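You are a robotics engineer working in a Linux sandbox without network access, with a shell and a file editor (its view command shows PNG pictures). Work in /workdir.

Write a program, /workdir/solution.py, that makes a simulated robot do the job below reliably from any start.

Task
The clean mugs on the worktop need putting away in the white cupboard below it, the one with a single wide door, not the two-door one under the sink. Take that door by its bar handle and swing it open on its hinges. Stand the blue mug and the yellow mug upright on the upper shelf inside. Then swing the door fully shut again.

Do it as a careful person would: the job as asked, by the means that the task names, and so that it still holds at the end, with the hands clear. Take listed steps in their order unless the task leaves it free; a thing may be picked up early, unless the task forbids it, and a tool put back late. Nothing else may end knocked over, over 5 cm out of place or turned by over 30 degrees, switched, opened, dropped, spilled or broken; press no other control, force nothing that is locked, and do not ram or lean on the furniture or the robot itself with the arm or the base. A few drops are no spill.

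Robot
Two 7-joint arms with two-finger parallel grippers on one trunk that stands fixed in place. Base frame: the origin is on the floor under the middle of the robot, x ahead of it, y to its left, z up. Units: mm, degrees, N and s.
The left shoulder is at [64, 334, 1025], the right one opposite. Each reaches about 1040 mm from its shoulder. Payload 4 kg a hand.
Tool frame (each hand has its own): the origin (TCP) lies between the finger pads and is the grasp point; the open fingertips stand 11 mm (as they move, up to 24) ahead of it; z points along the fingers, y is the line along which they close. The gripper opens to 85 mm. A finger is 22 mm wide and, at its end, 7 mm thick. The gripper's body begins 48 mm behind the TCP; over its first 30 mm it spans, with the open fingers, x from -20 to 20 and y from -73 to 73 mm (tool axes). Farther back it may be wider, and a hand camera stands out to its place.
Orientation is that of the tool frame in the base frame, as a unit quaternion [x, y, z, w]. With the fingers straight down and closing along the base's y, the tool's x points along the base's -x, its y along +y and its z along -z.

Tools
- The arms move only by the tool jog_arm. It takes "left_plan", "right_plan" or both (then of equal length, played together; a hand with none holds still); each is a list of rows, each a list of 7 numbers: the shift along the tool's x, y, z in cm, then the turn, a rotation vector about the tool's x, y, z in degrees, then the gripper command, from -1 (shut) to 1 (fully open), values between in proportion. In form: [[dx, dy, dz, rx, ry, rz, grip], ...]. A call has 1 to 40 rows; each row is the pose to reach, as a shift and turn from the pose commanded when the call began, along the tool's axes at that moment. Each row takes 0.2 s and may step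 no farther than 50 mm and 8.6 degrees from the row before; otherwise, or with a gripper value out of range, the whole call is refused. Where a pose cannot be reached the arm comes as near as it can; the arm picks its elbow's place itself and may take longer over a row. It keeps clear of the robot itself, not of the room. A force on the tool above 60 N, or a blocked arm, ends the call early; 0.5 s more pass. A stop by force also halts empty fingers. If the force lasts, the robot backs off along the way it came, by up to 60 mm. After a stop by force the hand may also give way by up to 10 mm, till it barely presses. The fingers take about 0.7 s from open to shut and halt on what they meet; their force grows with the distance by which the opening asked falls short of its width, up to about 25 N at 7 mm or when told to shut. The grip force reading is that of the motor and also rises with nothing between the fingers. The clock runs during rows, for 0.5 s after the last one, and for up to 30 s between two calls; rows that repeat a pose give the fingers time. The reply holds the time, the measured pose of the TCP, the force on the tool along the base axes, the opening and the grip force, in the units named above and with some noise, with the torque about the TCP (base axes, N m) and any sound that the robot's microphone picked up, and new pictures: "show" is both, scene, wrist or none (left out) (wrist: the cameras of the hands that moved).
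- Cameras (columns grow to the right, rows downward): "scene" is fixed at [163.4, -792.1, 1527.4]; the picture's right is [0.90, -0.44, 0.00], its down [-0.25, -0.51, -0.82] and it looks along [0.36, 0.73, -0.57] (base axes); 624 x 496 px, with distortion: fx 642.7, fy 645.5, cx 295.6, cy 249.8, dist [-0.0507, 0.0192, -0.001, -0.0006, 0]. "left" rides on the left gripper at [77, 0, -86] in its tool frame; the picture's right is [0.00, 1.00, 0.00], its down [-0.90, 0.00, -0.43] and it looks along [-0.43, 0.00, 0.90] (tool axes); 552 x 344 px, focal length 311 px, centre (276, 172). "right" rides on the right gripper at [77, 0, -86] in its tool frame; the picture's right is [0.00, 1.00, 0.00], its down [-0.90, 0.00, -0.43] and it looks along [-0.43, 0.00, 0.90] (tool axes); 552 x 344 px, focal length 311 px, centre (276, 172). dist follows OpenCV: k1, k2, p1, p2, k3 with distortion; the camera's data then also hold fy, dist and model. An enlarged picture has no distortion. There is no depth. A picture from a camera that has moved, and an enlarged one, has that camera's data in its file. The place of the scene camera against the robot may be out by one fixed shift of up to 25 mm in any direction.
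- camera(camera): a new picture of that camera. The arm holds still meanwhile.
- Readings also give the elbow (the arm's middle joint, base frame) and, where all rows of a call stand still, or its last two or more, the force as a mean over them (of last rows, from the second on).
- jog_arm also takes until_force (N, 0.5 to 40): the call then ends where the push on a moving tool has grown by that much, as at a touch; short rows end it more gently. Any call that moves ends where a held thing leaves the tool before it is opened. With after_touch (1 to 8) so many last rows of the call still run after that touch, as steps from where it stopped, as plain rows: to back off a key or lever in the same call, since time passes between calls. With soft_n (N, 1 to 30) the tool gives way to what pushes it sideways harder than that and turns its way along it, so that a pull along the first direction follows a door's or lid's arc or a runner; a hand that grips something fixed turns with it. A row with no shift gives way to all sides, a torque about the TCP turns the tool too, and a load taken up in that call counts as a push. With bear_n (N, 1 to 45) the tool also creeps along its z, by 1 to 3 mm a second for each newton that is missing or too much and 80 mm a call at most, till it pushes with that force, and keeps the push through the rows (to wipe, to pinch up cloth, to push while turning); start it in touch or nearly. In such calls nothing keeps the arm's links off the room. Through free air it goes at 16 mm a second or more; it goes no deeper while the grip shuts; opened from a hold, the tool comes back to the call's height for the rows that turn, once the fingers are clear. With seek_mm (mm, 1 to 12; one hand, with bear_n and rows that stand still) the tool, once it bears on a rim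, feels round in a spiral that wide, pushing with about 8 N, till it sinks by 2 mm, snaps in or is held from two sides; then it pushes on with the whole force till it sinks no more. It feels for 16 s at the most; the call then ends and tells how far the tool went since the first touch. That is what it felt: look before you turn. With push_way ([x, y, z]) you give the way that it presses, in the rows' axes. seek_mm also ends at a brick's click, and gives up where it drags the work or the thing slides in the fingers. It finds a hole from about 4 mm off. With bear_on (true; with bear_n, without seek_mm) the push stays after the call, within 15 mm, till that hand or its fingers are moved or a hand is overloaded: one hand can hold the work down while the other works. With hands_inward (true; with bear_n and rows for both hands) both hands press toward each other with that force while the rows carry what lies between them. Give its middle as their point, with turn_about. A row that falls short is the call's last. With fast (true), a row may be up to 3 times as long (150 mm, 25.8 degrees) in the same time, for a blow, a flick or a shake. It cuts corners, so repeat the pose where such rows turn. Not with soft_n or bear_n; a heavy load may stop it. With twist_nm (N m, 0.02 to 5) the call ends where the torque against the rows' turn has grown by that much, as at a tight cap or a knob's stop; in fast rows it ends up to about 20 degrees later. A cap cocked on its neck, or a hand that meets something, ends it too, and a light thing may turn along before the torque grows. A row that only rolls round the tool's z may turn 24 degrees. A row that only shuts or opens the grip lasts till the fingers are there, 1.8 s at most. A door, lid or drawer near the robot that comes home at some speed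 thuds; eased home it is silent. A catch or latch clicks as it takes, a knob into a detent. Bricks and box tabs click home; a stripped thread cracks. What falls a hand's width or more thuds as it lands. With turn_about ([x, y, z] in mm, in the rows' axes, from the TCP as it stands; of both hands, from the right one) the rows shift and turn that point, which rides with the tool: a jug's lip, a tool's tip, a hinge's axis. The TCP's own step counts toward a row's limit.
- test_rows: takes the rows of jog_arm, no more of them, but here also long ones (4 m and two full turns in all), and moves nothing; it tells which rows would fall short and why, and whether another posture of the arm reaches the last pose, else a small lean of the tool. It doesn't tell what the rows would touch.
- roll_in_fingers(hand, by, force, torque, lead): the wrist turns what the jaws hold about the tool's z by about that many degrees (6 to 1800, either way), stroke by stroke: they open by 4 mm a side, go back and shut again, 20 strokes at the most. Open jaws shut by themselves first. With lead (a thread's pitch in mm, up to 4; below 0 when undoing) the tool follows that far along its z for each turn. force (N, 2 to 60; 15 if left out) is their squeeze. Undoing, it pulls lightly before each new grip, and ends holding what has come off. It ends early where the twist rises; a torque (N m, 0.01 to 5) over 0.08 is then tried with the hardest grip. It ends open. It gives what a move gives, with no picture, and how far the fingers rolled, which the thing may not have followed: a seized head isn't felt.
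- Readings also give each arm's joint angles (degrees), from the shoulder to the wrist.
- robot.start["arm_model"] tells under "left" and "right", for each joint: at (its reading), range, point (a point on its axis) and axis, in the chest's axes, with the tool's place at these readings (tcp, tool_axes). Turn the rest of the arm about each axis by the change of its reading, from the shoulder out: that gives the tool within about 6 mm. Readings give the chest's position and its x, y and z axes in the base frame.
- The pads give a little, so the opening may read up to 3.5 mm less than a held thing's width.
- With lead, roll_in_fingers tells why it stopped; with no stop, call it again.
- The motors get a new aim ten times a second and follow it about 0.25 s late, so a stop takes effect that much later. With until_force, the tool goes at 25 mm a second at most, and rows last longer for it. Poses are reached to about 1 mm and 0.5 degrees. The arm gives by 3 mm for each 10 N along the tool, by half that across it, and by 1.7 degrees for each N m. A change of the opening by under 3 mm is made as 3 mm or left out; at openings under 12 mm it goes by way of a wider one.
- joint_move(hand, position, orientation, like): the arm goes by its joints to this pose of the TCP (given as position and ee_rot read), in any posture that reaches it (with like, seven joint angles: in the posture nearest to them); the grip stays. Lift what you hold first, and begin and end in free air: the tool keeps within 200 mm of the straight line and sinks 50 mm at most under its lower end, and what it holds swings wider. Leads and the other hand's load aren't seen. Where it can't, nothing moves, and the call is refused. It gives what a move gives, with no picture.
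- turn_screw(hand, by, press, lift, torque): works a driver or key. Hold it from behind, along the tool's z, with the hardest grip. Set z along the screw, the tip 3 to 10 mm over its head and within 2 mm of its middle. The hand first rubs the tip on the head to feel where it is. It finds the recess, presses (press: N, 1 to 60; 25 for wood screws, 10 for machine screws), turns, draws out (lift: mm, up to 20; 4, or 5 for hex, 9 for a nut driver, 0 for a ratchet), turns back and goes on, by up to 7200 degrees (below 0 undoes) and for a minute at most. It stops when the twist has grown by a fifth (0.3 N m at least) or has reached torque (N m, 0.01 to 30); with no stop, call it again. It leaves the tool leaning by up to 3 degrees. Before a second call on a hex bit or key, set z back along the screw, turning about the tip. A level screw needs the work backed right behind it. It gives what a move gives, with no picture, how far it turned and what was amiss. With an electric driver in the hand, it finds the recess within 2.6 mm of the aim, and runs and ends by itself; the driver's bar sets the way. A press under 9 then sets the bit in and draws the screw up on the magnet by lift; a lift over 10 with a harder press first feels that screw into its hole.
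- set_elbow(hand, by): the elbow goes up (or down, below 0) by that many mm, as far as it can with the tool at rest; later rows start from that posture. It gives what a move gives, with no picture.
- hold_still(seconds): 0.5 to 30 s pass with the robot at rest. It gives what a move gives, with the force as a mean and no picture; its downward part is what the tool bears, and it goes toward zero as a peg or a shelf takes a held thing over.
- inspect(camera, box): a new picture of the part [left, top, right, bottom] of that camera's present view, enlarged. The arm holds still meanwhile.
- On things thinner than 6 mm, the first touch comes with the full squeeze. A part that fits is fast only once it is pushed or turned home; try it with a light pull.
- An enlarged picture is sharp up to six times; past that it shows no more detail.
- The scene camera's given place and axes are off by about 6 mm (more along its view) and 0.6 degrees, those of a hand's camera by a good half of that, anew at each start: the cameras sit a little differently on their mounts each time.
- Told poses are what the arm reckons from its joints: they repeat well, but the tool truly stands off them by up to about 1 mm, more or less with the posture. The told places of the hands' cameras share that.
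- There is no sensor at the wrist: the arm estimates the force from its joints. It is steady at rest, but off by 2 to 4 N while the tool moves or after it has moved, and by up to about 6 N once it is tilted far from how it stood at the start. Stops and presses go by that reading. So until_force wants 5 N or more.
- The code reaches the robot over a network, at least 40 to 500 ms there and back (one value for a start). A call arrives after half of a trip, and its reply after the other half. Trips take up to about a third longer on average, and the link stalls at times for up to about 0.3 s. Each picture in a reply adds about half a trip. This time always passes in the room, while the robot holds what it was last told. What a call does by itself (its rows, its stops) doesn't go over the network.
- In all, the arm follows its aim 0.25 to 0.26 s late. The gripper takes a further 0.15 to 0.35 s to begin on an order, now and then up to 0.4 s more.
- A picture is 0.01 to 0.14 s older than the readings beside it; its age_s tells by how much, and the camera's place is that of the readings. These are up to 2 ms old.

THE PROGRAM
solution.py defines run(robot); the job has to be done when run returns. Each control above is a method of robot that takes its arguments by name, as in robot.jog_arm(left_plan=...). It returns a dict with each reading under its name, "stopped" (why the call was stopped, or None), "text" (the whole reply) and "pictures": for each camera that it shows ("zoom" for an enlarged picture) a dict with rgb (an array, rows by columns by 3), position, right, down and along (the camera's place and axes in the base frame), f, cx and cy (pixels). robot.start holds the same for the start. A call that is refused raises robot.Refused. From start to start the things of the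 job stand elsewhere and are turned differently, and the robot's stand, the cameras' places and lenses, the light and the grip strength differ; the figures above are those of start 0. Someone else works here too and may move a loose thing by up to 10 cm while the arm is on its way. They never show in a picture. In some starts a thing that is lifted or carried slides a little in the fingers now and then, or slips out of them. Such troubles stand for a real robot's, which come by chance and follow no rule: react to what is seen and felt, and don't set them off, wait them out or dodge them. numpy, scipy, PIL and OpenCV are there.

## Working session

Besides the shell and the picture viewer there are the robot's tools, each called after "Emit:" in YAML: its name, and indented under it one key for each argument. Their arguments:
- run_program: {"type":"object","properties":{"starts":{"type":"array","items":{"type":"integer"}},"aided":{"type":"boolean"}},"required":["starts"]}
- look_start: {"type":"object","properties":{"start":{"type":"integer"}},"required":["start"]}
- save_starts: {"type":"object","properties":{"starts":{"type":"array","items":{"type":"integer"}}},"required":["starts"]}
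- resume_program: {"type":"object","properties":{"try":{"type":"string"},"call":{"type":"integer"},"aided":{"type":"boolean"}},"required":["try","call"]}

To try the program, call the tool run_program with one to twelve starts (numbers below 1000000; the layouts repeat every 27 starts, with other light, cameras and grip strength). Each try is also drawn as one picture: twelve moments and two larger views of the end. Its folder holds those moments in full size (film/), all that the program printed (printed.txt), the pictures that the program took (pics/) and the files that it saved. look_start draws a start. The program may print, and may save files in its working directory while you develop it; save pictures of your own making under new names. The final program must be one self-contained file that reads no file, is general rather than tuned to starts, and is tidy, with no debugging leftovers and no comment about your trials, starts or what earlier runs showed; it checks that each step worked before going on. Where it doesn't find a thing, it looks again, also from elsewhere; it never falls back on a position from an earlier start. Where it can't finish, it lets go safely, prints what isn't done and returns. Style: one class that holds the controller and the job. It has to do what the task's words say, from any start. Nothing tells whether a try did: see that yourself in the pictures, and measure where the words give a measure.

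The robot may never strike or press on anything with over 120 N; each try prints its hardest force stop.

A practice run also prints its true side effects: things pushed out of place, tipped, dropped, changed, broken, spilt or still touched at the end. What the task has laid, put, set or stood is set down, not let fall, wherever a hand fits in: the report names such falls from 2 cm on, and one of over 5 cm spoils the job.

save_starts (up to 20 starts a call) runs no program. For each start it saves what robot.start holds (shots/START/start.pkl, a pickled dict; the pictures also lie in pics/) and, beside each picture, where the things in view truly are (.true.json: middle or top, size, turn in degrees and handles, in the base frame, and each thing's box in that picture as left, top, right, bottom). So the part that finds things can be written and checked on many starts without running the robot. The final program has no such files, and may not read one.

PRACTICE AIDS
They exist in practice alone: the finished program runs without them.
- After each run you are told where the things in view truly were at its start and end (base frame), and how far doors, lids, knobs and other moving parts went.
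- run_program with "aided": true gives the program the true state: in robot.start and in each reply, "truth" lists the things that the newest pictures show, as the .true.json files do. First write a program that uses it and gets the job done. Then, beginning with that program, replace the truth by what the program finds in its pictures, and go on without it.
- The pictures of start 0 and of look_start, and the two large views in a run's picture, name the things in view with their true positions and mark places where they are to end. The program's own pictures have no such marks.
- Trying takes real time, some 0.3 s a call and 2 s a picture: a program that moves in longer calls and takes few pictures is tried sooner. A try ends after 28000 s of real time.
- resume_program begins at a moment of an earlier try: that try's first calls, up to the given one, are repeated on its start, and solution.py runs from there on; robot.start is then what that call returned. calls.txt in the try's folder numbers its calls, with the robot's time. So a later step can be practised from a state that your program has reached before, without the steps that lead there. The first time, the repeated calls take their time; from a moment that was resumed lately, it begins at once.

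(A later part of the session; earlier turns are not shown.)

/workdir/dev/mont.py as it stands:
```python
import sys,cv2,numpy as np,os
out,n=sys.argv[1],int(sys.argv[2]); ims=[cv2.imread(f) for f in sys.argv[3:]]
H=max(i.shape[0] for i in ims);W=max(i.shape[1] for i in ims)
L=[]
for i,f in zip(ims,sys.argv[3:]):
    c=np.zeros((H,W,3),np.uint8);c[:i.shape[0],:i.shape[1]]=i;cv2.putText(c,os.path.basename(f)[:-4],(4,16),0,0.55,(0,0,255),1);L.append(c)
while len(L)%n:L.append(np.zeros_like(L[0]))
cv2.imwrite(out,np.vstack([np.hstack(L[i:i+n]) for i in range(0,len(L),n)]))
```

Emit:
run_program:
  starts: [0,1]
  aided: true

```text
start 0: the program crashed; ended at 61 s after 21 calls; force stops 0; side effects: none; picture: runs/007_start0/film.png
truly, at the start (base frame, mm): laundry counter cupboard door middle [777.0, -60.0, 510.0], turned to 0.0 degrees (shut 0.0, open 94.0); mug middle [788.0, -83.0, 957.0], turned -61.0 degrees; mug middle [781.0, -296.0, 957.0], turned 101.0 degrees
truly, at the end (base frame, mm): laundry counter cupboard door middle [481.0, -276.0, 510.0], turned to 75.8 degrees (shut 0.0, open 94.0); mug middle [788.0, -83.0, 957.0], turned -61.0 degrees; mug middle [781.0, -296.0, 957.0], turned 101.0 degrees; iron middle [290.0, -650.0, 955.0], turned -90.0 degrees; iron heat dial middle [290.0, -665.0, 958.0], turned to 0.0 degrees (shut 0.0, open 270.0)
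truly, parts that move: laundry counter cupboard door turns from 0 (shut) to 94 (open) degrees: 0 at the start, 0 to 75.8 on the way, 75.8 at the end; ultrasonic cleaner start key slides from 0 (shut) to 2 (open) mm: -0 at the start, -0 to -0 on the way, -0 at the end; right laundry counter sink cupboard door turns from 0 (shut) to 94 (open) degrees: 0 at the start, 0 to 0 on the way, 0 at the end; iron heat dial turns from 0 (shut) to 270 (open) degrees: 0 at the start, 0 to 0 on the way, 0 at the end
Traceback (most recent call last):
  File "solution.py", line 752, in run
    try: MugStower(p).run()
         ~~~~~~~~~~~~~~~~^^
  File "solution.py", line 704, in run
    self.open_door()
    ~~~~~~~~~~~~~~^^
  File "solution.py", line 740, in g
    t=_tm.process_time(); print('>',name,*[x for x in a if isinstance(x,(str,list)) and len(str(x))<40]); r=f(self,*a,**k)
                                                                                                            ~^^^^^^^^^^^^^
  File "solution.py", line 472, in open_door
    self.travel(hand, [self.gate(self.tool(hand))])
    ~~~~~~~~~~~^^^^^^^^^^^^^^^^^^^^^^^^^^^^^^^^^^^^
  File "solution.py", line 306, in travel
    raise self.Trouble(f"the {hand} hand did not arrive: {stopped or 'out of reach'}")
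<run_path>.MugStower.Trouble: the left hand did not arrive: out of reach

start 1: the program ran to its end; ended at 326 s after 143 calls; force stops 0; side effects: none; picture: runs/007_start1/film.png
truly, at the start (base frame, mm): laundry counter cupboard door middle [662.0, 295.0, 510.0], turned to 0.0 degrees (shut 0.0, open 94.0); mug middle [762.0, 305.0, 957.0], turned -158.0 degrees; mug middle [969.0, 215.0, 957.0], turned -139.0 degrees; measuring jug middle [592.0, 579.0, 982.0], turned -45.0 degrees; brooch middle [670.0, 444.0, 916.0], turned -135.0 degrees; thimble middle [727.0, 388.0, 921.0], turned -135.0 degrees
truly, at the end (base frame, mm): laundry counter cupboard door middle [662.0, 295.0, 510.0], turned to -0.0 degrees (shut 0.0, open 94.0); mug middle [821.0, 276.0, 567.0], turned -144.0 degrees; mug middle [748.0, 400.0, 567.0], turned 22.0 degrees; measuring jug middle [592.0, 579.0, 982.0], turned -45.0 degrees
truly, parts that move: laundry counter cupboard door turns from 0 (shut) to 94 (open) degrees: 0 at the start, 0 to 82.9 on the way, -0 at the end; ultrasonic cleaner start key slides from 0 (shut) to 2 (open) mm: -0 at the start, -0 to -0 on the way, -0 at the end; right laundry counter sink cupboard door turns from 0 (shut) to 94 (open) degrees: 0 at the start, 0 to 0 on the way, 0 at the end; kettle lid turns from 0 (shut) to 82 (open) degrees: -0 at the start, -0 to -0 on the way, -0 at the end; kettle switch turns from 0 (shut) to 14 (open) degrees: 0 at the start, 0 to 0 on the way, 0 at the end
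shelf [{'name': 'laundry counter cupboard top shelf', 'top': [866.0, 498.0, 520.0], 'size': [554.0, 524.0], 'yaw': -45.0}]
```

```bash
cd /workdir; cat runs/007_start0/trace.txt | cut -c1-220; echo; cut -c1-200 runs/007_start1/trace.txt
```

```text
> find_cupboard
   1 joi l t 8.0 p [293.8, 390.8, 1246.8] F [-1.7, -1.0, 2.7] w 85.1 q [-14, -12, 1, 80, 0, 105, 0] 
   2 joi r t 16.4 p [293.9, -390.8, 1246.9] F [-1.2, -1.7, 0.5] w 85.1 q [-15, -12, 0, 80, 0, 105, 0] 
> open_door
> plan_door
< plan_door hand=left shut_skew=0 open_skew=0 tilt=70 bearing=(0, 40) posture=[  43.8   12.2   16.7  107.1 -103.6  -22.3   86.9] angle=75.0 merit=87.0 cpu 1.8
   3 joi l t 25.5 p [643.9, 146.9, 1129.6] F [1.8, -1.6, 1.0] w 85.1 q [40, 12, 12, 107, -101, -23, 85] 
> measure_cupboard left
   4 jog l t 28.1 p [641.0, 146.5, 845.0] F [-0.2, -1.0, 1.3] w 85.1 q [27, 48, -5, 123, -35, -54, 10] 
   6 jog l t 29.7 p [643.3, 258.0, 845.4] F [-0.5, -0.2, 0.7] w 85.1 q [10, 47, -3, 130, -14, -57, 4] 
   8 jog l t 31.6 p [652.3, 201.3, 839.3] F [-0.2, 0.2, 1.0] w 45.2 q [18, 48, -4, 125, -24, -55, 6] 
   9 jog l t 35.9 p [730.9, 202.4, 795.7] F [-0.7, -0.1, 0.5] w 45.2 q [15, 57, -3, 110, -22, -49, 8] 
   10 jog l t 37.6 p [730.7, 202.4, 796.0] F [-0.9, -0.1, 0.8] w 11.5 q [15, 57, -3, 110, -22, -49, 8] 
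   11 jog l t 40.3 p [702.2, 199.8, 796.0] F [2.7, -0.7, 1.7] w 11.5 q [19, 56, -3, 114, -28, -52, 8] 
   12 jog l t 42.7 p [585.1, 172.9, 795.5] F [0.2, -0.7, 5.3] w 11.5 q [32, 47, -4, 120, -62, -42, 18] 
   13 jog l t 45.7 p [480.0, 123.8, 794.2] F [1.4, -3.4, 0.9] w 11.5 q [37, 41, -11, 116, -107, -38, 43] 
   14 jog l t 48.0 p [386.9, 53.6, 793.2] F [-0.7, -1.2, -4.0] w 11.5 q [40, 41, -22, 110, -129, -46, 43] 
   15 jog l t 50.4 p [309.1, -35.6, 793.6] F [-0.8, 1.7, -1.7] w 11.5 q [53, 46, -24, 98, -139, -59, 29] 
   16 jog l t 52.6 p [252.3, -136.9, 793.5] F [-2.4, 1.8, -1.9] w 11.5 q [64, 55, -23, 75, -148, -73, 22] 
   17 jog l t 54.9 p [217.7, -249.1, 793.9] F [-0.7, -0.9, -2.6] w 11.5 q [73, 71, -22, 37, -152, -94, 18] 
   18 jog l t 57.4 p [217.1, -250.5, 795.2] F [-0.5, 0.1, 0.7] w 45.2 q [73, 71, -22, 36, -152, -94, 18] 
   19 jog l t 60.0 p [209.1, -280.4, 879.1] F [-0.3, 0.2, 0.3] w 45.2 q [80, 78, -23, 2, -148, -117, 27] 
> check_door left
   21 jog l t 61.4 p [209.3, -280.4, 879.1] F [-0.4, 0.1, 0.3] w 45.2 q [80, 78, -23, 2, -148, -117, 27] left hand out of reach, approached as far as the arm can: row 1 (row 1: joint 4, 6 at its end (1 is at the shoulder

> find_cupboard
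   1 joi l t 9.2 p [294.1, 390.9, 1246.7] F [0.5, 0.4, 1.2] w 85.2 q [-13, -12, 1, 80, 0, 105, -1] 
   2 joi r t 17.2 p [293.4, -390.6, 1246.7] F [0.3, -0.9, -0.7] w 85.2 q [-14, -12, 0, 80, 0, 105, 0] 
> open_door
> plan_door
< plan_door hand=right shut_skew=0 open_skew=0 tilt=70 bearing=(0, -40) posture=[  68.8   31.4   -2.8   77.1 -119.   -26.8  109.4] angle=82.0 merit=91.7 cpu 1.8
   3 joi r t 26.6 p [421.7, 346.5, 1129.8] F [-2.6, -1.3, -0.1] w 85.2 q [66, 32, -8, 77, -115, -28, 107] 
> measure_cupboard right
   4 jog r t 29.2 p [422.7, 347.7, 845.4] F [-3.9, -1.2, -1.3] w 85.2 q [69, 56, -2, 92, -44, -34, 28] 
   6 jog r t 31.7 p [345.0, 424.1, 844.9] F [-2.1, -0.5, -1.3] w 85.2 q [82, 60, 2, 78, -70, -31, 45] 
   8 jog r t 33.5 p [389.1, 391.4, 840.2] F [-2.9, 0.2, -1.2] w 45.2 q [76, 58, 2, 84, -57, -30, 35] 
   9 jog r t 37.9 p [444.1, 447.0, 794.6] F [-3.3, -2.0, -1.4] w 45.2 q [74, 70, 6, 65, -66, -22, 45] 
   10 jog r t 39.6 p [443.5, 447.6, 794.7] F [-3.0, -0.7, -1.2] w 11.6 q [74, 70, 6, 65, -66, -23, 45] 
   11 jog r t 41.9 p [425.5, 425.6, 794.8] F [-2.6, 2.5, -1.1] w 11.6 q [72, 67, 0, 74, -48, -27, 32] 
   12 jog r t 44.2 p [362.6, 325.3, 794.7] F [-2.6, 0.7, -0.5] w 11.6 q [62, 54, -8, 96, -31, -20, 29] 
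   13 jog r t 46.4 p [321.9, 214.2, 793.9] F [-3.7, 0.2, -0.5] w 11.6 q [55, 44, -9, 106, -23, 0, 35] 
   14 jog r t 48.7 p [305.9, 98.3, 792.8] F [-2.4, 0.0, -1.5] w 11.6 q [45, 38, -12, 115, -15, 10, 45] 
   15 jog r t 51.0 p [314.0, -18.5, 792.9] F [-3.1, 0.5, -2.2] w 11.6 q [17, 36, -28, 127, -5, 9, 62] 
   16 jog r t 53.3 p [346.3, -131.4, 793.1] F [-4.7, -1.8, -1.9] w 11.6 q [-8, 38, -35, 127, 3, 20, 85] 
   17 jog r t 55.5 p [401.8, -235.8, 793.3] F [-2.2, -1.4, -0.8] w 11.6 q [-26, 43, -37, 115, 10, 37, 106] 
   18 jog r t 58.6 p [442.9, -289.0, 793.4] F [-1.4, -0.9, -2.9] w 11.6 q [-30, 48, -38, 105, 14, 48, 116] 
   19 jog r t 60.8 p [443.0, -289.6, 795.1] F [-0.4, -0.7, -0.3] w 45.2 q [-30, 47, -38, 105, 14, 48, 115] 
   20 jog r t 62.5 p [460.6, -314.0, 879.6] F [-1.4, -0.1, -0.1] w 45.2 q [-34, 41, -42, 96, 11, 63, 119] 
> check_door right
   22 jog r t 64.8 p [460.7, -314.8, 1130.3] F [0.0, -0.5, 0.1] w 45.2 q [-35, 28, -47, 66, 2, 103, 117] 
   23 joi r t 71.6 p [293.3, -390.8, 1246.6] F [0.2, -0.8, -1.4] w 45.2 q [-16, -12, 0, 80, 0, 105, 0] 
> measure_shelf left
   24 joi l t 82.0 p [527.1, 205.4, 1130.0] F [1.5, -0.2, -1.1] w 85.2 q [47, 21, -4, 99, -113, -83, 60] 
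   25 jog l t 84.8 p [527.2, 207.5, 759.8] F [1.4, -0.3, 1.0] w 85.2 q [50, 65, 0, 108, -98, -66, 8] 
shelf [{'name': 'laundry counter cupboard top shelf', 'top': [866.0, 498.0, 520.0], 'size': [554.0, 524.0], 'yaw': -45.0}]
   27 jog l t 87.8 p [528.0, 206.5, 1130.8] F [1.5, -0.1, -0.1] w 85.2 q [47, 21, -3, 99, -114, -83, 60] 
> find_mugs left ['blue', 'yellow']
   28 joi l t 100.6 p [697.4, 163.4, 1170.0] F [1.9, 0.1, -0.3] w 85.2 q [39, 38, 1, 58, 60, 81, -92] 
   29 jog l t 101.7 p [697.5, 163.4, 1130.5] F [2.1, 0.4, 0.2] w 85.2 q [39, 39, 1, 64, 61, 77, -98] 
   31 joi l t 107.7 p [293.6, 391.2, 1247.2] F [1.0, 0.2, 0.4] w 85.2 q [-13, -12, 1, 80, 1, 105, -1] 
> next_plan ['blue', 'yellow']
< next_plan hand=left colour=blue bearing=(0, 40) posture=[ 10.   19.2  -9.8  88.3  51.8  41.5 -68.7] at_mug=[ 11.4  36.2   0.1  89.1  69.9  25.  -89.4] room=20.8 cost=11.6 merit=8.4 heading=-25.0 ope
> pick_up
   32 joi l t 113.1 p [699.0, 282.5, 1129.9] F [-0.9, 1.1, 0.4] w 85.2 q [10, 19, -10, 88, 51, 42, -68] 
   33 jog l t 114.5 p [698.4, 282.6, 1053.1] F [-0.4, 0.8, 0.5] w 85.2 q [14, 23, -3, 98, 64, 32, -85] 
> see_mug left blue
< see_mug [103.4 227.  909.7] yaw 157.0 lean 0.0
   35 jog l t 117.5 p [734.3, 296.8, 1021.9] F [0.9, 1.0, 1.7] w 85.2 q [14, 29, 0, 95, 68, 28, -88] 
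> see_mug left blue
< see_mug [103.4 227.  909.7] yaw 157.0 lean 0.0
   37 jog l t 120.8 p [778.5, 310.5, 983.3] F [-0.2, -0.2, 0.6] w 85.2 q [11, 36, -1, 89, 70, 26, -89] 
> see_mug left blue
< see_mug [103.4 227.  909.7] yaw 157.0 lean 0.0
   39 jog l t 123.1 p [778.0, 311.2, 983.3] F [1.0, 0.0, 3.0] w 77.2 q [11, 36, 0, 89, 70, 26, -89] 
< pick_up True
> carry
   40 jog l t 124.2 p [777.5, 311.1, 1012.1] F [0.4, -0.9, -2.7] w 77.2 q [8, 34, -4, 87, 64, 29, -81] 
   in hand: shift [ 0.8 -0.2  1.2] yaw -1 tilt 1 w 77.2
   42 jog l t 127.1 p [606.3, 138.3, 1012.4] F [0.7, 0.2, -3.1] w 77.2 q [38, 25, -3, 103, 70, 48, -109] 
   in hand: shift [-0.3 -0.7 -0.1] yaw -0 tilt 0 w 77.2
   44 jog l t 128.6 p [627.2, 117.8, 982.9] F [-0.2, 0.7, -2.4] w 77.2 q [40, 37, -4, 88, 61, 62, -112] 
   in hand: shift [ 1.  -0.7  0.4] yaw -1 tilt 0 w 77.2
   46 jog l t 132.5 p [627.2, 118.6, 638.6] F [0.4, -0.5, -2.5] w 77.2 q [47, 75, 6, 86, 80, 44, -152] 
   in hand: shift [ 1.  -0.6  0.7] yaw -1 tilt 0 w 77.2
   48 jog l t 135.7 p [832.7, 286.7, 634.3] F [0.9, -0.1, -1.5] w 77.2 q [21, 82, 8, 61, 80, 32, -126] 
   in hand: shift [0.6 0.4 1. ] yaw -0 tilt 0 w 77.2
> set_down
   50 jog l t 139.0 p [834.7, 285.6, 592.6] F [1.0, 0.4, 1.9] w 77.2 q [21, 88, 9, 56, 80, 32, -128] stopped in row 11 (left hand): the force on the tool changed by as much as was asked; the commanded
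   in hand: shift [-0.7 -0.8  0.7] yaw -1 tilt 0 w 77.2
< set_down True
< carry True
> let_go
   52 jog l t 140.6 p [833.9, 286.3, 592.8] F [0.0, 0.1, 1.4] w 85.2 q [21, 88, 10, 56, 80, 32, -128] 
   53 jog l t 143.4 p [765.1, 237.3, 662.9] F [0.4, 0.6, -0.3] w 85.2 q [31, 75, 12, 76, 83, 33, -140] 
> see_mug left blue
< see_mug [125.8 169.2 519.7] yaw 171.0 lean 0.0
   55 jog l t 147.8 p [631.2, 103.6, 1130.6] F [1.2, -0.8, -0.5] w 85.2 q [42, 31, -4, 70, 53, 76, -92] 
> find_mugs left ['yellow']
   56 joi l t 149.2 p [698.0, 163.7, 1169.2] F [0.9, -0.1, -0.3] w 85.2 q [38, 38, 0, 58, 60, 81, -92] 
   57 jog l t 150.2 p [696.6, 162.4, 1130.7] F [0.6, 0.2, 0.4] w 85.2 q [39, 39, 1, 63, 61, 78, -97] 
   59 joi l t 156.2 p [293.8, 391.5, 1246.7] F [0.6, 0.4, 0.4] w 85.2 q [-13, -12, 1, 80, 0, 105, -1] 
> next_plan ['yellow']
< next_plan hand=left colour=yellow bearing=(0, 40) posture=[  9.6  40.6  -0.   56.   23.3  31.4 -28.7] at_mug=[  7.5  60.   -0.5  40.1  23.7  27.5 -28.3] room=22.9 cost=42.5 merit=-22.5 heading=-40.0
> pick_up
   60 joi l t 161.9 p [890.5, 253.3, 1129.9] F [0.3, -0.5, 0.0] w 85.2 q [10, 41, 1, 56, 23, 32, -28] 
   61 jog l t 163.7 p [890.5, 253.8, 1064.3] F [0.7, 1.6, -0.5] w 36.4 q [12, 43, 5, 65, 24, 21, -33] 
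> see_mug left yellow
< see_mug [187.5  23.1 909.7] yaw 176.0 lean 0.0
   63 jog l t 166.6 p [931.7, 256.9, 1036.7] F [0.0, 1.4, 2.1] w 36.4 q [10, 50, 4, 55, 23, 23, -32] 
> see_mug left yellow
< see_mug [187.5  23.1 909.7] yaw 176.0 lean 0.0
   65 jog l t 170.0 p [980.0, 261.5, 1001.8] F [-0.7, 0.8, -0.5] w 36.4 q [8, 60, 1, 40, 22, 27, -28] 
> see_mug left yellow
< see_mug [187.5  23.1 909.7] yaw 176.0 lean 0.0
   67 jog l t 171.9 p [979.2, 261.6, 1005.3] F [-2.4, 0.9, 4.4] w 10.9 q [8, 60, 0, 40, 21, 28, -27] 
< pick_up True
> carry
   68 jog l t 173.6 p [980.4, 261.3, 1021.7] F [-0.3, 0.4, -4.0] w 10.9 q [8, 59, 0, 38, 21, 30, -26] 
   in hand: shift [ 4.8 -2.5  0.8] yaw 8 tilt 3 w 10.9
   70 jog l t 176.1 p [804.9, 280.8, 1024.4] F [1.5, 0.3, 0.1] w 0.0 q [38, 52, 37, 60, 26, 51, -79] stopped in row 8 (left hand): the held thing left the tool; the commanded pose is now the measured 
< carry False
> let_go
   71 jog l t 178.5 p [805.0, 281.3, 1022.4] F [1.0, 1.4, 1.7] w 36.0 q [38, 52, 37, 60, 26, 51, -79] 
   72 jog l t 181.2 p [743.1, 215.5, 1085.9] F [1.1, -0.2, 0.4] w 36.0 q [48, 46, 39, 61, 27, 61, -80] 
> see_mug left yellow
< see_mug [151.1 116.8 909.7] yaw -133.0 lean 0.0
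   74 jog l t 182.6 p [743.3, 215.2, 1129.2] F [0.8, 0.0, 0.0] w 36.0 q [46, 44, 38, 55, 26, 66, -75] 
> find_mugs left ['yellow']
   75 joi l t 185.2 p [697.4, 163.7, 1170.3] F [1.5, -0.4, -0.6] w 36.0 q [38, 38, 0, 57, 60, 82, -92] 
   76 jog l t 186.2 p [696.8, 163.0, 1130.0] F [0.1, 0.2, -0.4] w 85.2 q [39, 39, 1, 63, 61, 78, -97] 
   78 joi l t 192.2 p [294.1, 391.2, 1246.2] F [2.4, 0.9, 2.7] w 85.2 q [-14, -12, 1, 80, 0, 105, -1] 
> next_plan ['yellow']
< next_plan hand=left colour=yellow bearing=(0, 40) posture=[ 15.   37.5  -1.8  54.2  35.3  56.6 -52.5] at_mug=[ 11.2  50.7   0.   53.2  37.3  43.6 -56.3] room=31.3 cost=22.1 merit=-2.1 heading=-20.0 
> pick_up
   79 joi l t 196.6 p [806.9, 265.2, 1129.8] F [2.0, 0.1, -0.4] w 85.2 q [15, 38, -2, 54, 36, 57, -53] 
   80 jog l t 198.2 p [806.3, 266.9, 1073.5] F [0.1, 1.2, 1.1] w 36.4 q [16, 38, 0, 63, 38, 48, -59] 
> see_mug left yellow
< see_mug [151.1 116.8 909.7] yaw -133.0 lean 0.0
   82 jog l t 201.1 p [838.3, 280.2, 1037.9] F [0.4, 0.4, 0.2] w 36.4 q [14, 44, 0, 59, 38, 46, -58] 
> see_mug left yellow
< see_mug [151.1 116.8 909.7] yaw -133.0 lean 0.0
   84 jog l t 204.5 p [877.7, 299.4, 996.4] F [0.5, 1.0, 0.7] w 36.4 q [11, 51, 0, 53, 37, 44, -56] 
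> see_mug left yellow
< see_mug [151.1 116.8 909.7] yaw -133.0 lean 0.0
   86 jog l t 206.4 p [877.2, 298.7, 997.4] F [2.0, -0.2, 2.4] w 13.6 q [11, 51, 0, 53, 36, 44, -56] 
< pick_up True
> carry
   87 jog l t 207.4 p [877.0, 299.2, 1012.0] F [1.6, 0.4, -4.3] w 9.2 q [11, 50, 0, 51, 36, 46, -54] 
   in hand: shift [ 8.4 -3.8  0.8] yaw 9 tilt 7 w 9.2
   89 jog l t 210.0 p [689.4, 295.8, 1016.5] F [1.6, 0.2, -2.6] w 8.8 q [30, 48, 16, 55, 33, 82, -100] 
   in hand: shift [ 8.8  6.2 -2.3] yaw 10 tilt 10 w 8.8
> set_down
   91 jog l t 212.0 p [689.3, 296.6, 1003.4] F [1.8, -0.5, -2.2] w 8.8 q [30, 49, 16, 56, 33, 80, -101] stopped in row 5 (left hand): the force on the tool changed by as much as was asked; the command
   in hand: shift [ 9.1  6.6 -2.3] yaw 10 tilt 9 w 8.8
< set_down True
< carry True
> let_go
   93 jog l t 213.9 p [689.8, 295.7, 1003.0] F [0.7, -0.1, 1.3] w 36.4 q [30, 49, 16, 56, 33, 80, -101] 
   94 jog l t 216.6 p [669.1, 221.2, 1081.2] F [1.2, 0.7, 0.8] w 36.4 q [35, 50, 17, 40, 32, 97, -96] 
> see_mug left yellow
< see_mug [ 56.1 263.8 909.7] yaw -53.0 lean 0.0
   96 jog l t 217.9 p [668.5, 221.6, 1129.7] F [2.2, 1.3, 0.6] w 36.4 q [34, 51, 18, 29, 32, 105, -90] 
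> find_mugs left ['yellow']
   97 joi l t 220.3 p [697.0, 163.0, 1170.0] F [1.8, 0.8, 0.4] w 36.4 q [38, 38, 0, 57, 60, 82, -92] 
   98 jog l t 222.0 p [697.6, 163.3, 1130.2] F [0.6, 0.4, 1.3] w 85.2 q [39, 39, 1, 64, 61, 78, -97] 
   100 joi l t 228.0 p [293.7, 391.7, 1246.9] F [0.2, 0.1, -0.2] w 85.2 q [-13, -12, 1, 80, 1, 105, -1] 
> next_plan ['yellow']
< next_plan hand=left colour=yellow bearing=(0, 40) posture=[  24.6   13.7   -4.8  104.6   75.1   47.5 -102.2] at_mug=[  19.4   34.8    1.3  106.1  106.1   37.7 -136. ] room=32.0 cost=2.8 merit=17.2 h
> pick_up
   101 joi l t 235.0 p [632.1, 263.3, 1129.5] F [0.1, 0.8, 1.1] w 85.2 q [24, 14, -5, 104, 75, 48, -102] 
   102 jog l t 236.5 p [632.3, 263.3, 1026.1] F [0.3, 0.9, 0.1] w 85.2 q [26, 23, -3, 114, 94, 45, -128] 
> see_mug left yellow
< see_mug [ 56.1 263.8 909.7] yaw -53.0 lean 0.0
   104 jog l t 239.4 p [671.4, 283.0, 1000.7] F [0.5, 0.2, 1.2] w 85.2 q [23, 28, -1, 111, 100, 42, -132] 
> see_mug left yellow
< see_mug [ 56.1 263.8 909.7] yaw -53.0 lean 0.0
   106 jog l t 242.8 p [718.4, 303.0, 971.6] F [0.2, -0.3, 0.6] w 85.2 q [19, 35, 0, 106, 106, 38, -135] 
> see_mug left yellow
< see_mug [ 56.1 263.8 909.7] yaw -53.0 lean 0.0
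   108 jog l t 245.2 p [718.3, 302.9, 971.5] F [0.0, -0.8, 0.0] w 78.0 q [19, 35, 0, 106, 107, 39, -136] 
< pick_up True
> carry
   109 jog l t 246.3 p [718.8, 303.7, 1000.9] F [1.3, 1.1, -4.7] w 78.0 q [19, 32, 0, 105, 101, 37, -129] 
   in hand: shift [ 0.4 -0.5  1.6] yaw 1 tilt 0 w 78.0
   111 jog l t 248.8 p [579.4, 163.3, 1001.9] F [0.3, 1.4, -1.9] w 78.0 q [39, 28, -8, 113, 86, 59, -134] 
   in hand: shift [ 0.1  0.2 -0.4] yaw 1 tilt 0 w 78.0
   113 jog l t 250.8 p [560.8, 184.0, 970.6] F [0.5, 0.4, -2.3] w 78.0 q [43, 42, -5, 92, 63, 80, -135] 
   in hand: shift [ 1.  -0.4  0.9] yaw -0 tilt 0 w 78.0
   115 jog l t 254.5 p [562.5, 182.4, 627.0] F [2.8, 1.3, -1.7] w 78.0 q [46, 82, 0, 81, 71, 65, -163] 
   in hand: shift [0.4 0.9 0.5] yaw 0 tilt 0 w 78.0
   117 jog l t 257.8 p [728.0, 391.2, 620.8] F [0.8, 0.5, -3.3] w 78.0 q [24, 85, 12, 74, 85, 47, -154] 
   in hand: shift [ 0.9 -0.5  0.7] yaw 0 tilt 0 w 78.0
> set_down
   119 jog l t 261.0 p [730.0, 390.0, 581.0] F [1.4, 0.1, 0.6] w 78.0 q [24, 90, 12, 68, 84, 48, -154] stopped in row 10 (left hand): the force on the tool changed by as much as was asked; the command
   in hand: shift [ 0.5 -0.   0.5] yaw 0 tilt 0 w 78.0
< set_down True
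< carry True
> let_go
   121 jog l t 262.7 p [729.1, 390.3, 581.0] F [1.5, -0.5, 1.5] w 85.2 q [24, 90, 12, 68, 84, 48, -155] 
   122 jog l t 265.4 p [674.0, 311.6, 636.0] F [1.6, -0.6, 0.3] w 85.2 q [33, 82, 9, 80, 80, 53, -158] 
> see_mug left yellow
< see_mug [125.7 318.9 519.7] yaw -23.0 lean 0.0
   124 jog l t 270.7 p [550.1, 187.0, 1129.5] F [1.0, 0.2, -0.6] w 85.2 q [45, 29, -4, 82, 60, 91, -115] 
> shut_door
   125 joi l t 277.3 p [294.0, 390.5, 1246.3] F [-0.3, 1.1, 0.8] w 85.2 q [-12, -12, 1, 80, 1, 105, -1] 
   126 joi r t 284.0 p [460.6, -315.5, 1129.8] F [-0.2, -0.7, -0.1] w 45.2 q [-34, 27, -46, 67, 2, 103, 117] 
   127 jog r t 286.1 p [460.6, -312.6, 879.8] F [-0.4, -1.3, -0.3] w 45.2 q [-33, 40, -40, 96, 10, 64, 120] 
> check_door right
   129 jog r t 290.6 p [443.2, -288.4, 794.6] F [-0.8, -0.7, -0.4] w 45.2 q [-29, 47, -37, 104, 14, 48, 116] 
   130 jog r t 292.3 p [442.8, -289.1, 794.5] F [-2.3, -2.0, 0.2] w 11.6 q [-29, 47, -37, 104, 14, 49, 116] 
   131 jog r t 294.6 p [375.3, -192.6, 794.4] F [-1.9, -3.0, 0.6] w 11.6 q [-20, 41, -37, 121, 7, 29, 98] 
   132 jog r t 296.9 p [329.7, -84.3, 794.5] F [-2.3, -2.0, -3.5] w 11.6 q [2, 37, -32, 128, -2, 14, 77] 
   133 jog r t 299.2 p [307.6, 31.3, 794.7] F [-4.2, -2.3, -2.6] w 11.6 q [30, 36, -21, 123, -11, 9, 56] 
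   134 jog r t 301.4 p [310.3, 149.5, 794.7] F [-4.3, -0.5, -2.8] w 11.6 q [54, 40, -6, 109, -17, 12, 37] 
   135 jog r t 303.7 p [337.4, 264.1, 797.2] F [-4.8, -0.6, -4.7] w 11.6 q [59, 47, -8, 102, -24, -8, 30] 
   136 jog r t 306.0 p [387.6, 370.3, 798.8] F [-4.7, -1.1, -3.0] w 11.6 q [66, 59, -5, 88, -36, -25, 28] 
   137 jog r t 308.3 p [436.4, 438.4, 799.4] F [-4.0, 3.2, -4.9] w 11.6 q [74, 68, 5, 69, -58, -23, 38] 
   138 jog r t 310.8 p [446.2, 449.9, 799.4] F [-6.3, -3.8, -1.2] w 11.6 q [75, 70, 7, 64, -68, -21, 46] heard: click | stopped in row 9 (right hand): the force on the tool changed by as much as was a
   139 jog r t 312.5 p [448.1, 449.1, 799.0] F [-2.1, -0.5, -1.0] w 45.2 q [74, 70, 7, 65, -64, -22, 43] 
   140 jog r t 314.2 p [392.9, 393.0, 844.2] F [-2.5, -1.4, -0.5] w 45.2 q [76, 58, 3, 84, -55, -30, 33] 
> check_door right
   142 jog r t 317.7 p [422.5, 347.3, 1130.1] F [-3.0, -1.5, -0.8] w 45.2 q [66, 32, -7, 76, -116, -29, 108] 
   143 joi r t 326.4 p [293.6, -391.6, 1246.7] F [0.3, -0.6, -0.8] w 45.2 q [-13, -12, 2, 80, 0, 105, 0] 
```

View /workdir/runs/007_start1/film.png

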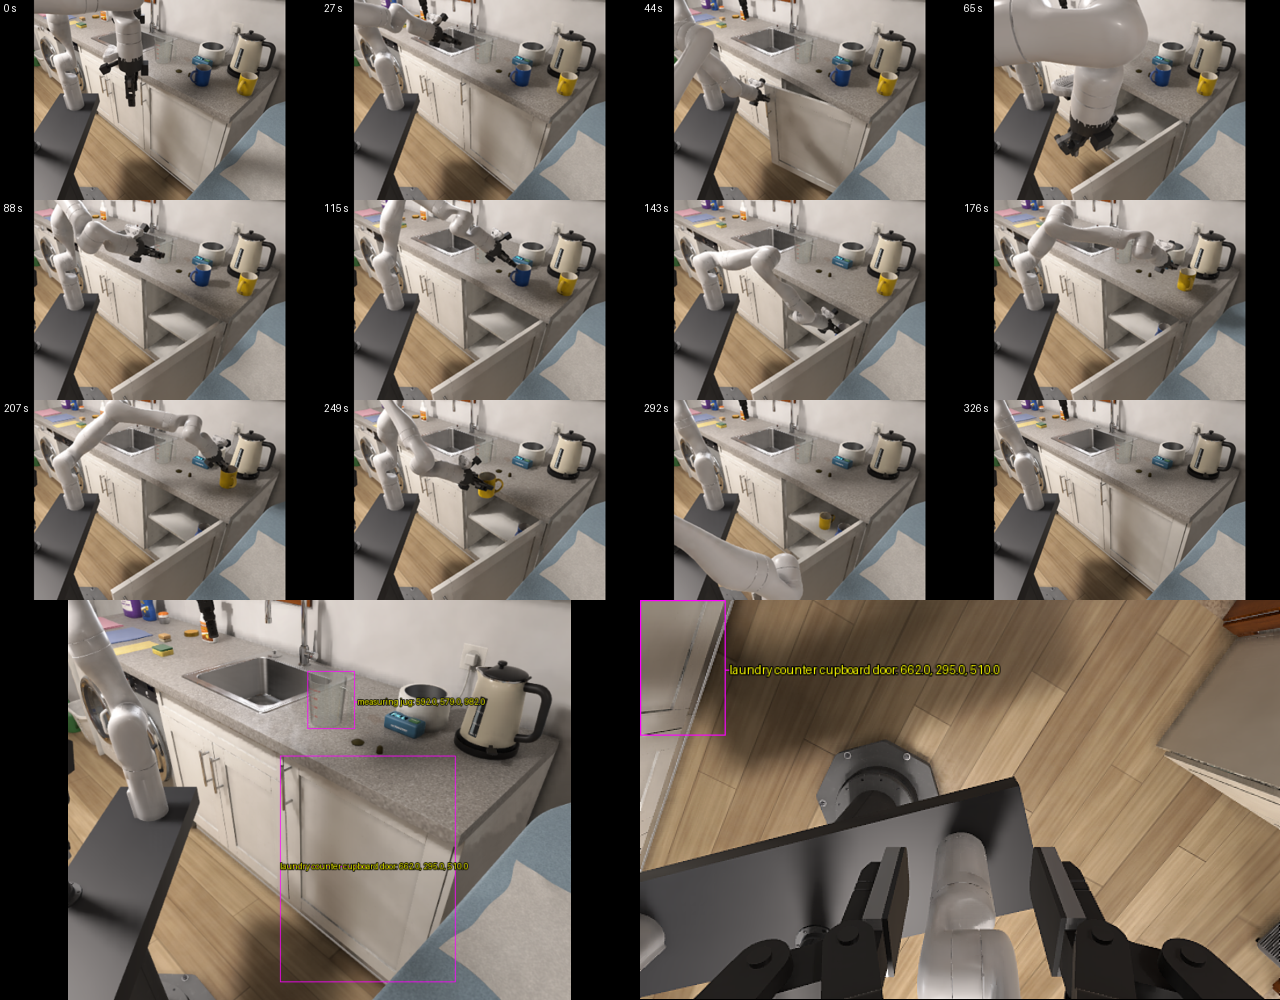

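```bash
cd /workdir; ls runs/007_start1/pics/*.png | wc -l; ls runs/007_start1/pics/*.png | xargs -n1 basename | tr '\n' ' '; P=runs/007_start1/pics; python dev/mont.py dev/m.png 3 $(ls $P/*.png | sed -n '4,15p')
```

```text
45
000_left.png 000_right.png 000_scene.png 008_right.png 011_right.png 029_right.png 037_left.png 043_left.png 049_left.png 051_left.png 054_left.png 057_left.png 059_left.png 062_left.png 064_left.png 067_left.png 069_left.png 073_left.png 077_left.png 082_left.png 085_left.png 087_left.png 090_left.png 095_left.png 100_left.png 105_left.png 107_left.png 109_left.png 113_left.png 115_left.png 117_left.png 120_left.png 125_left.png 130_left.png 132_left.png 134_left.png 137_left.png 140_left.png 142_left.png 144_left.png 146_left.png 148_left.png 152_left.png 158_right.png 173_right.png 
```

View /workdir/dev/m.png

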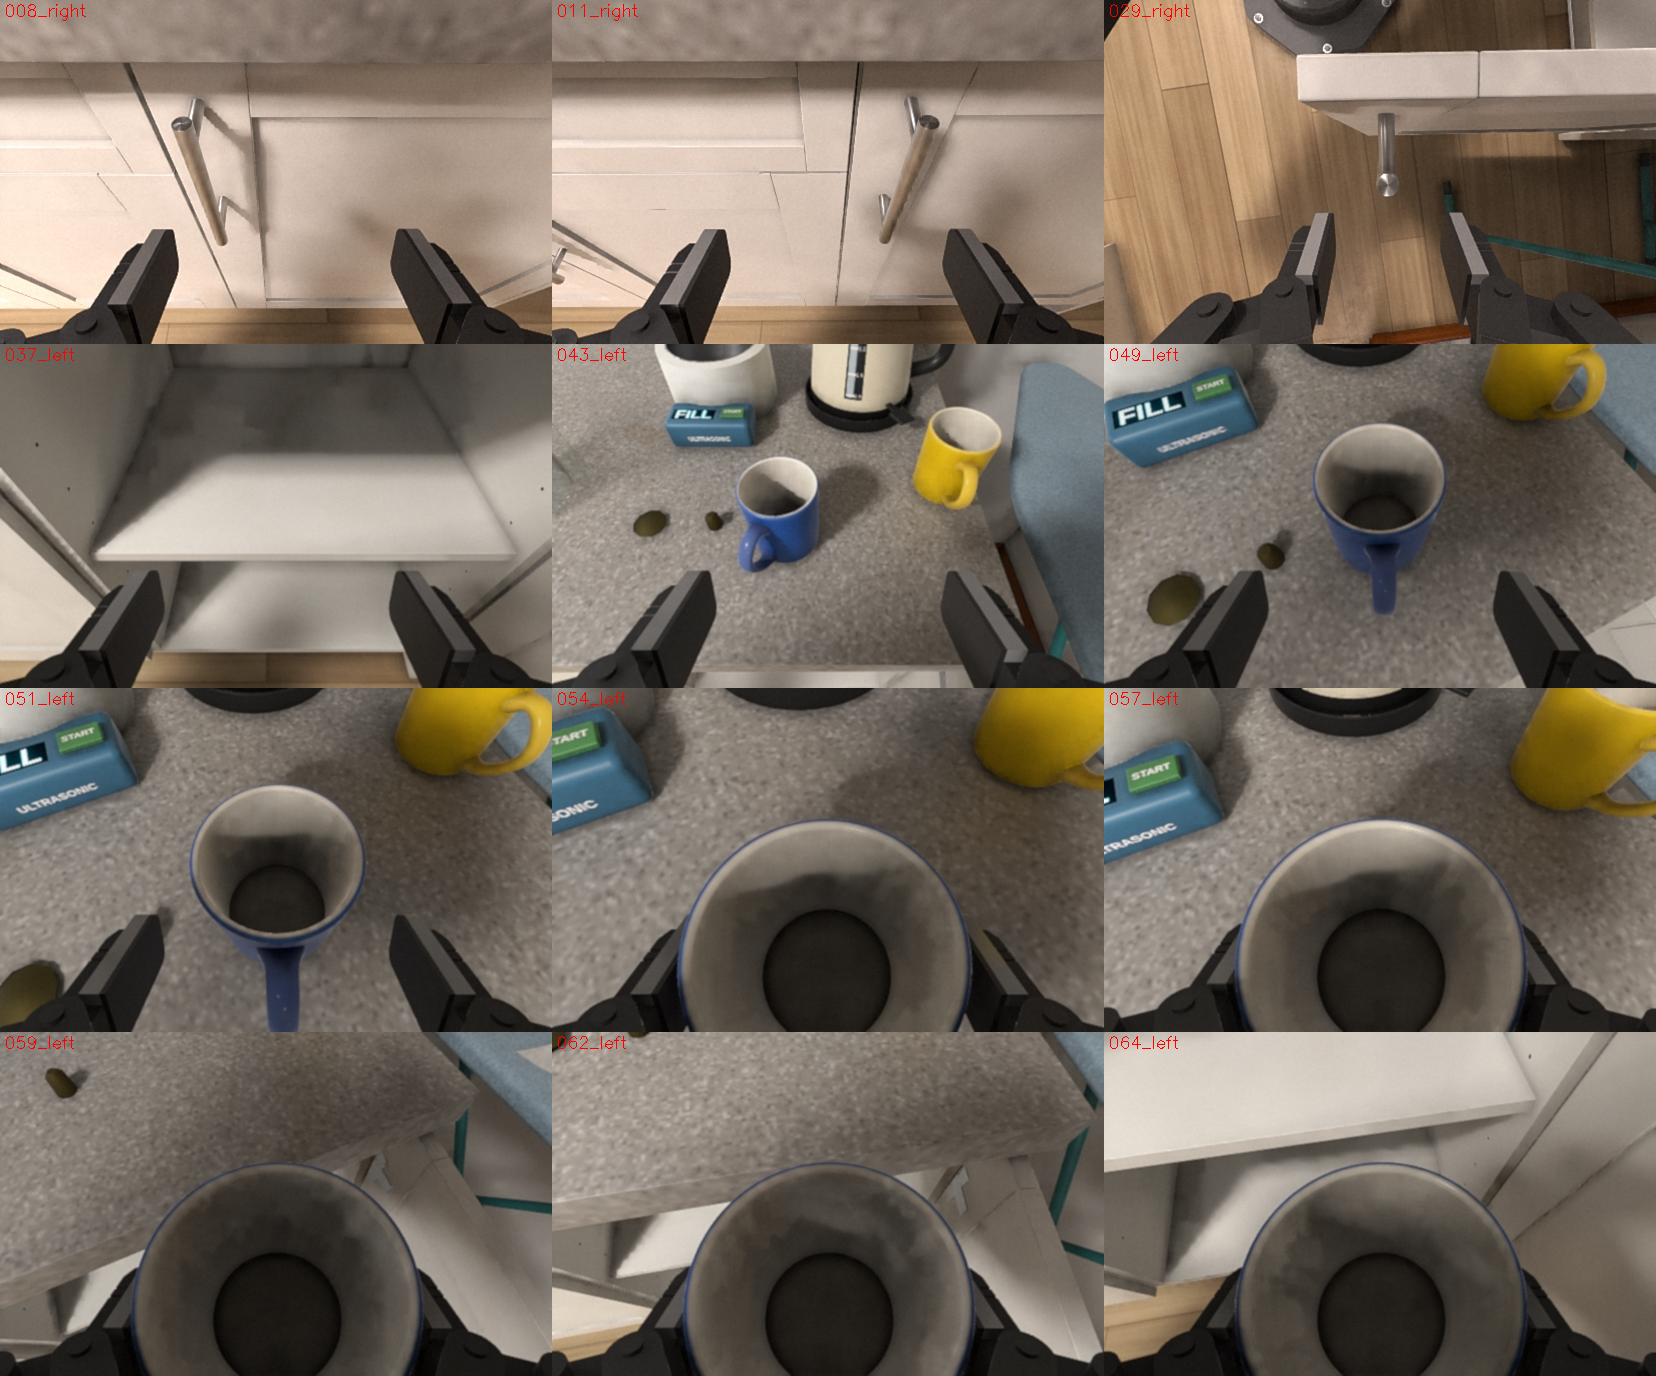

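```bash
cd /workdir; P=runs/007_start1/pics; python dev/mont.py dev/m.png 3 $P/{067,073,085,087,090,095,115,120,134,140,152,173}_*.png
```

```text
(no output)
```

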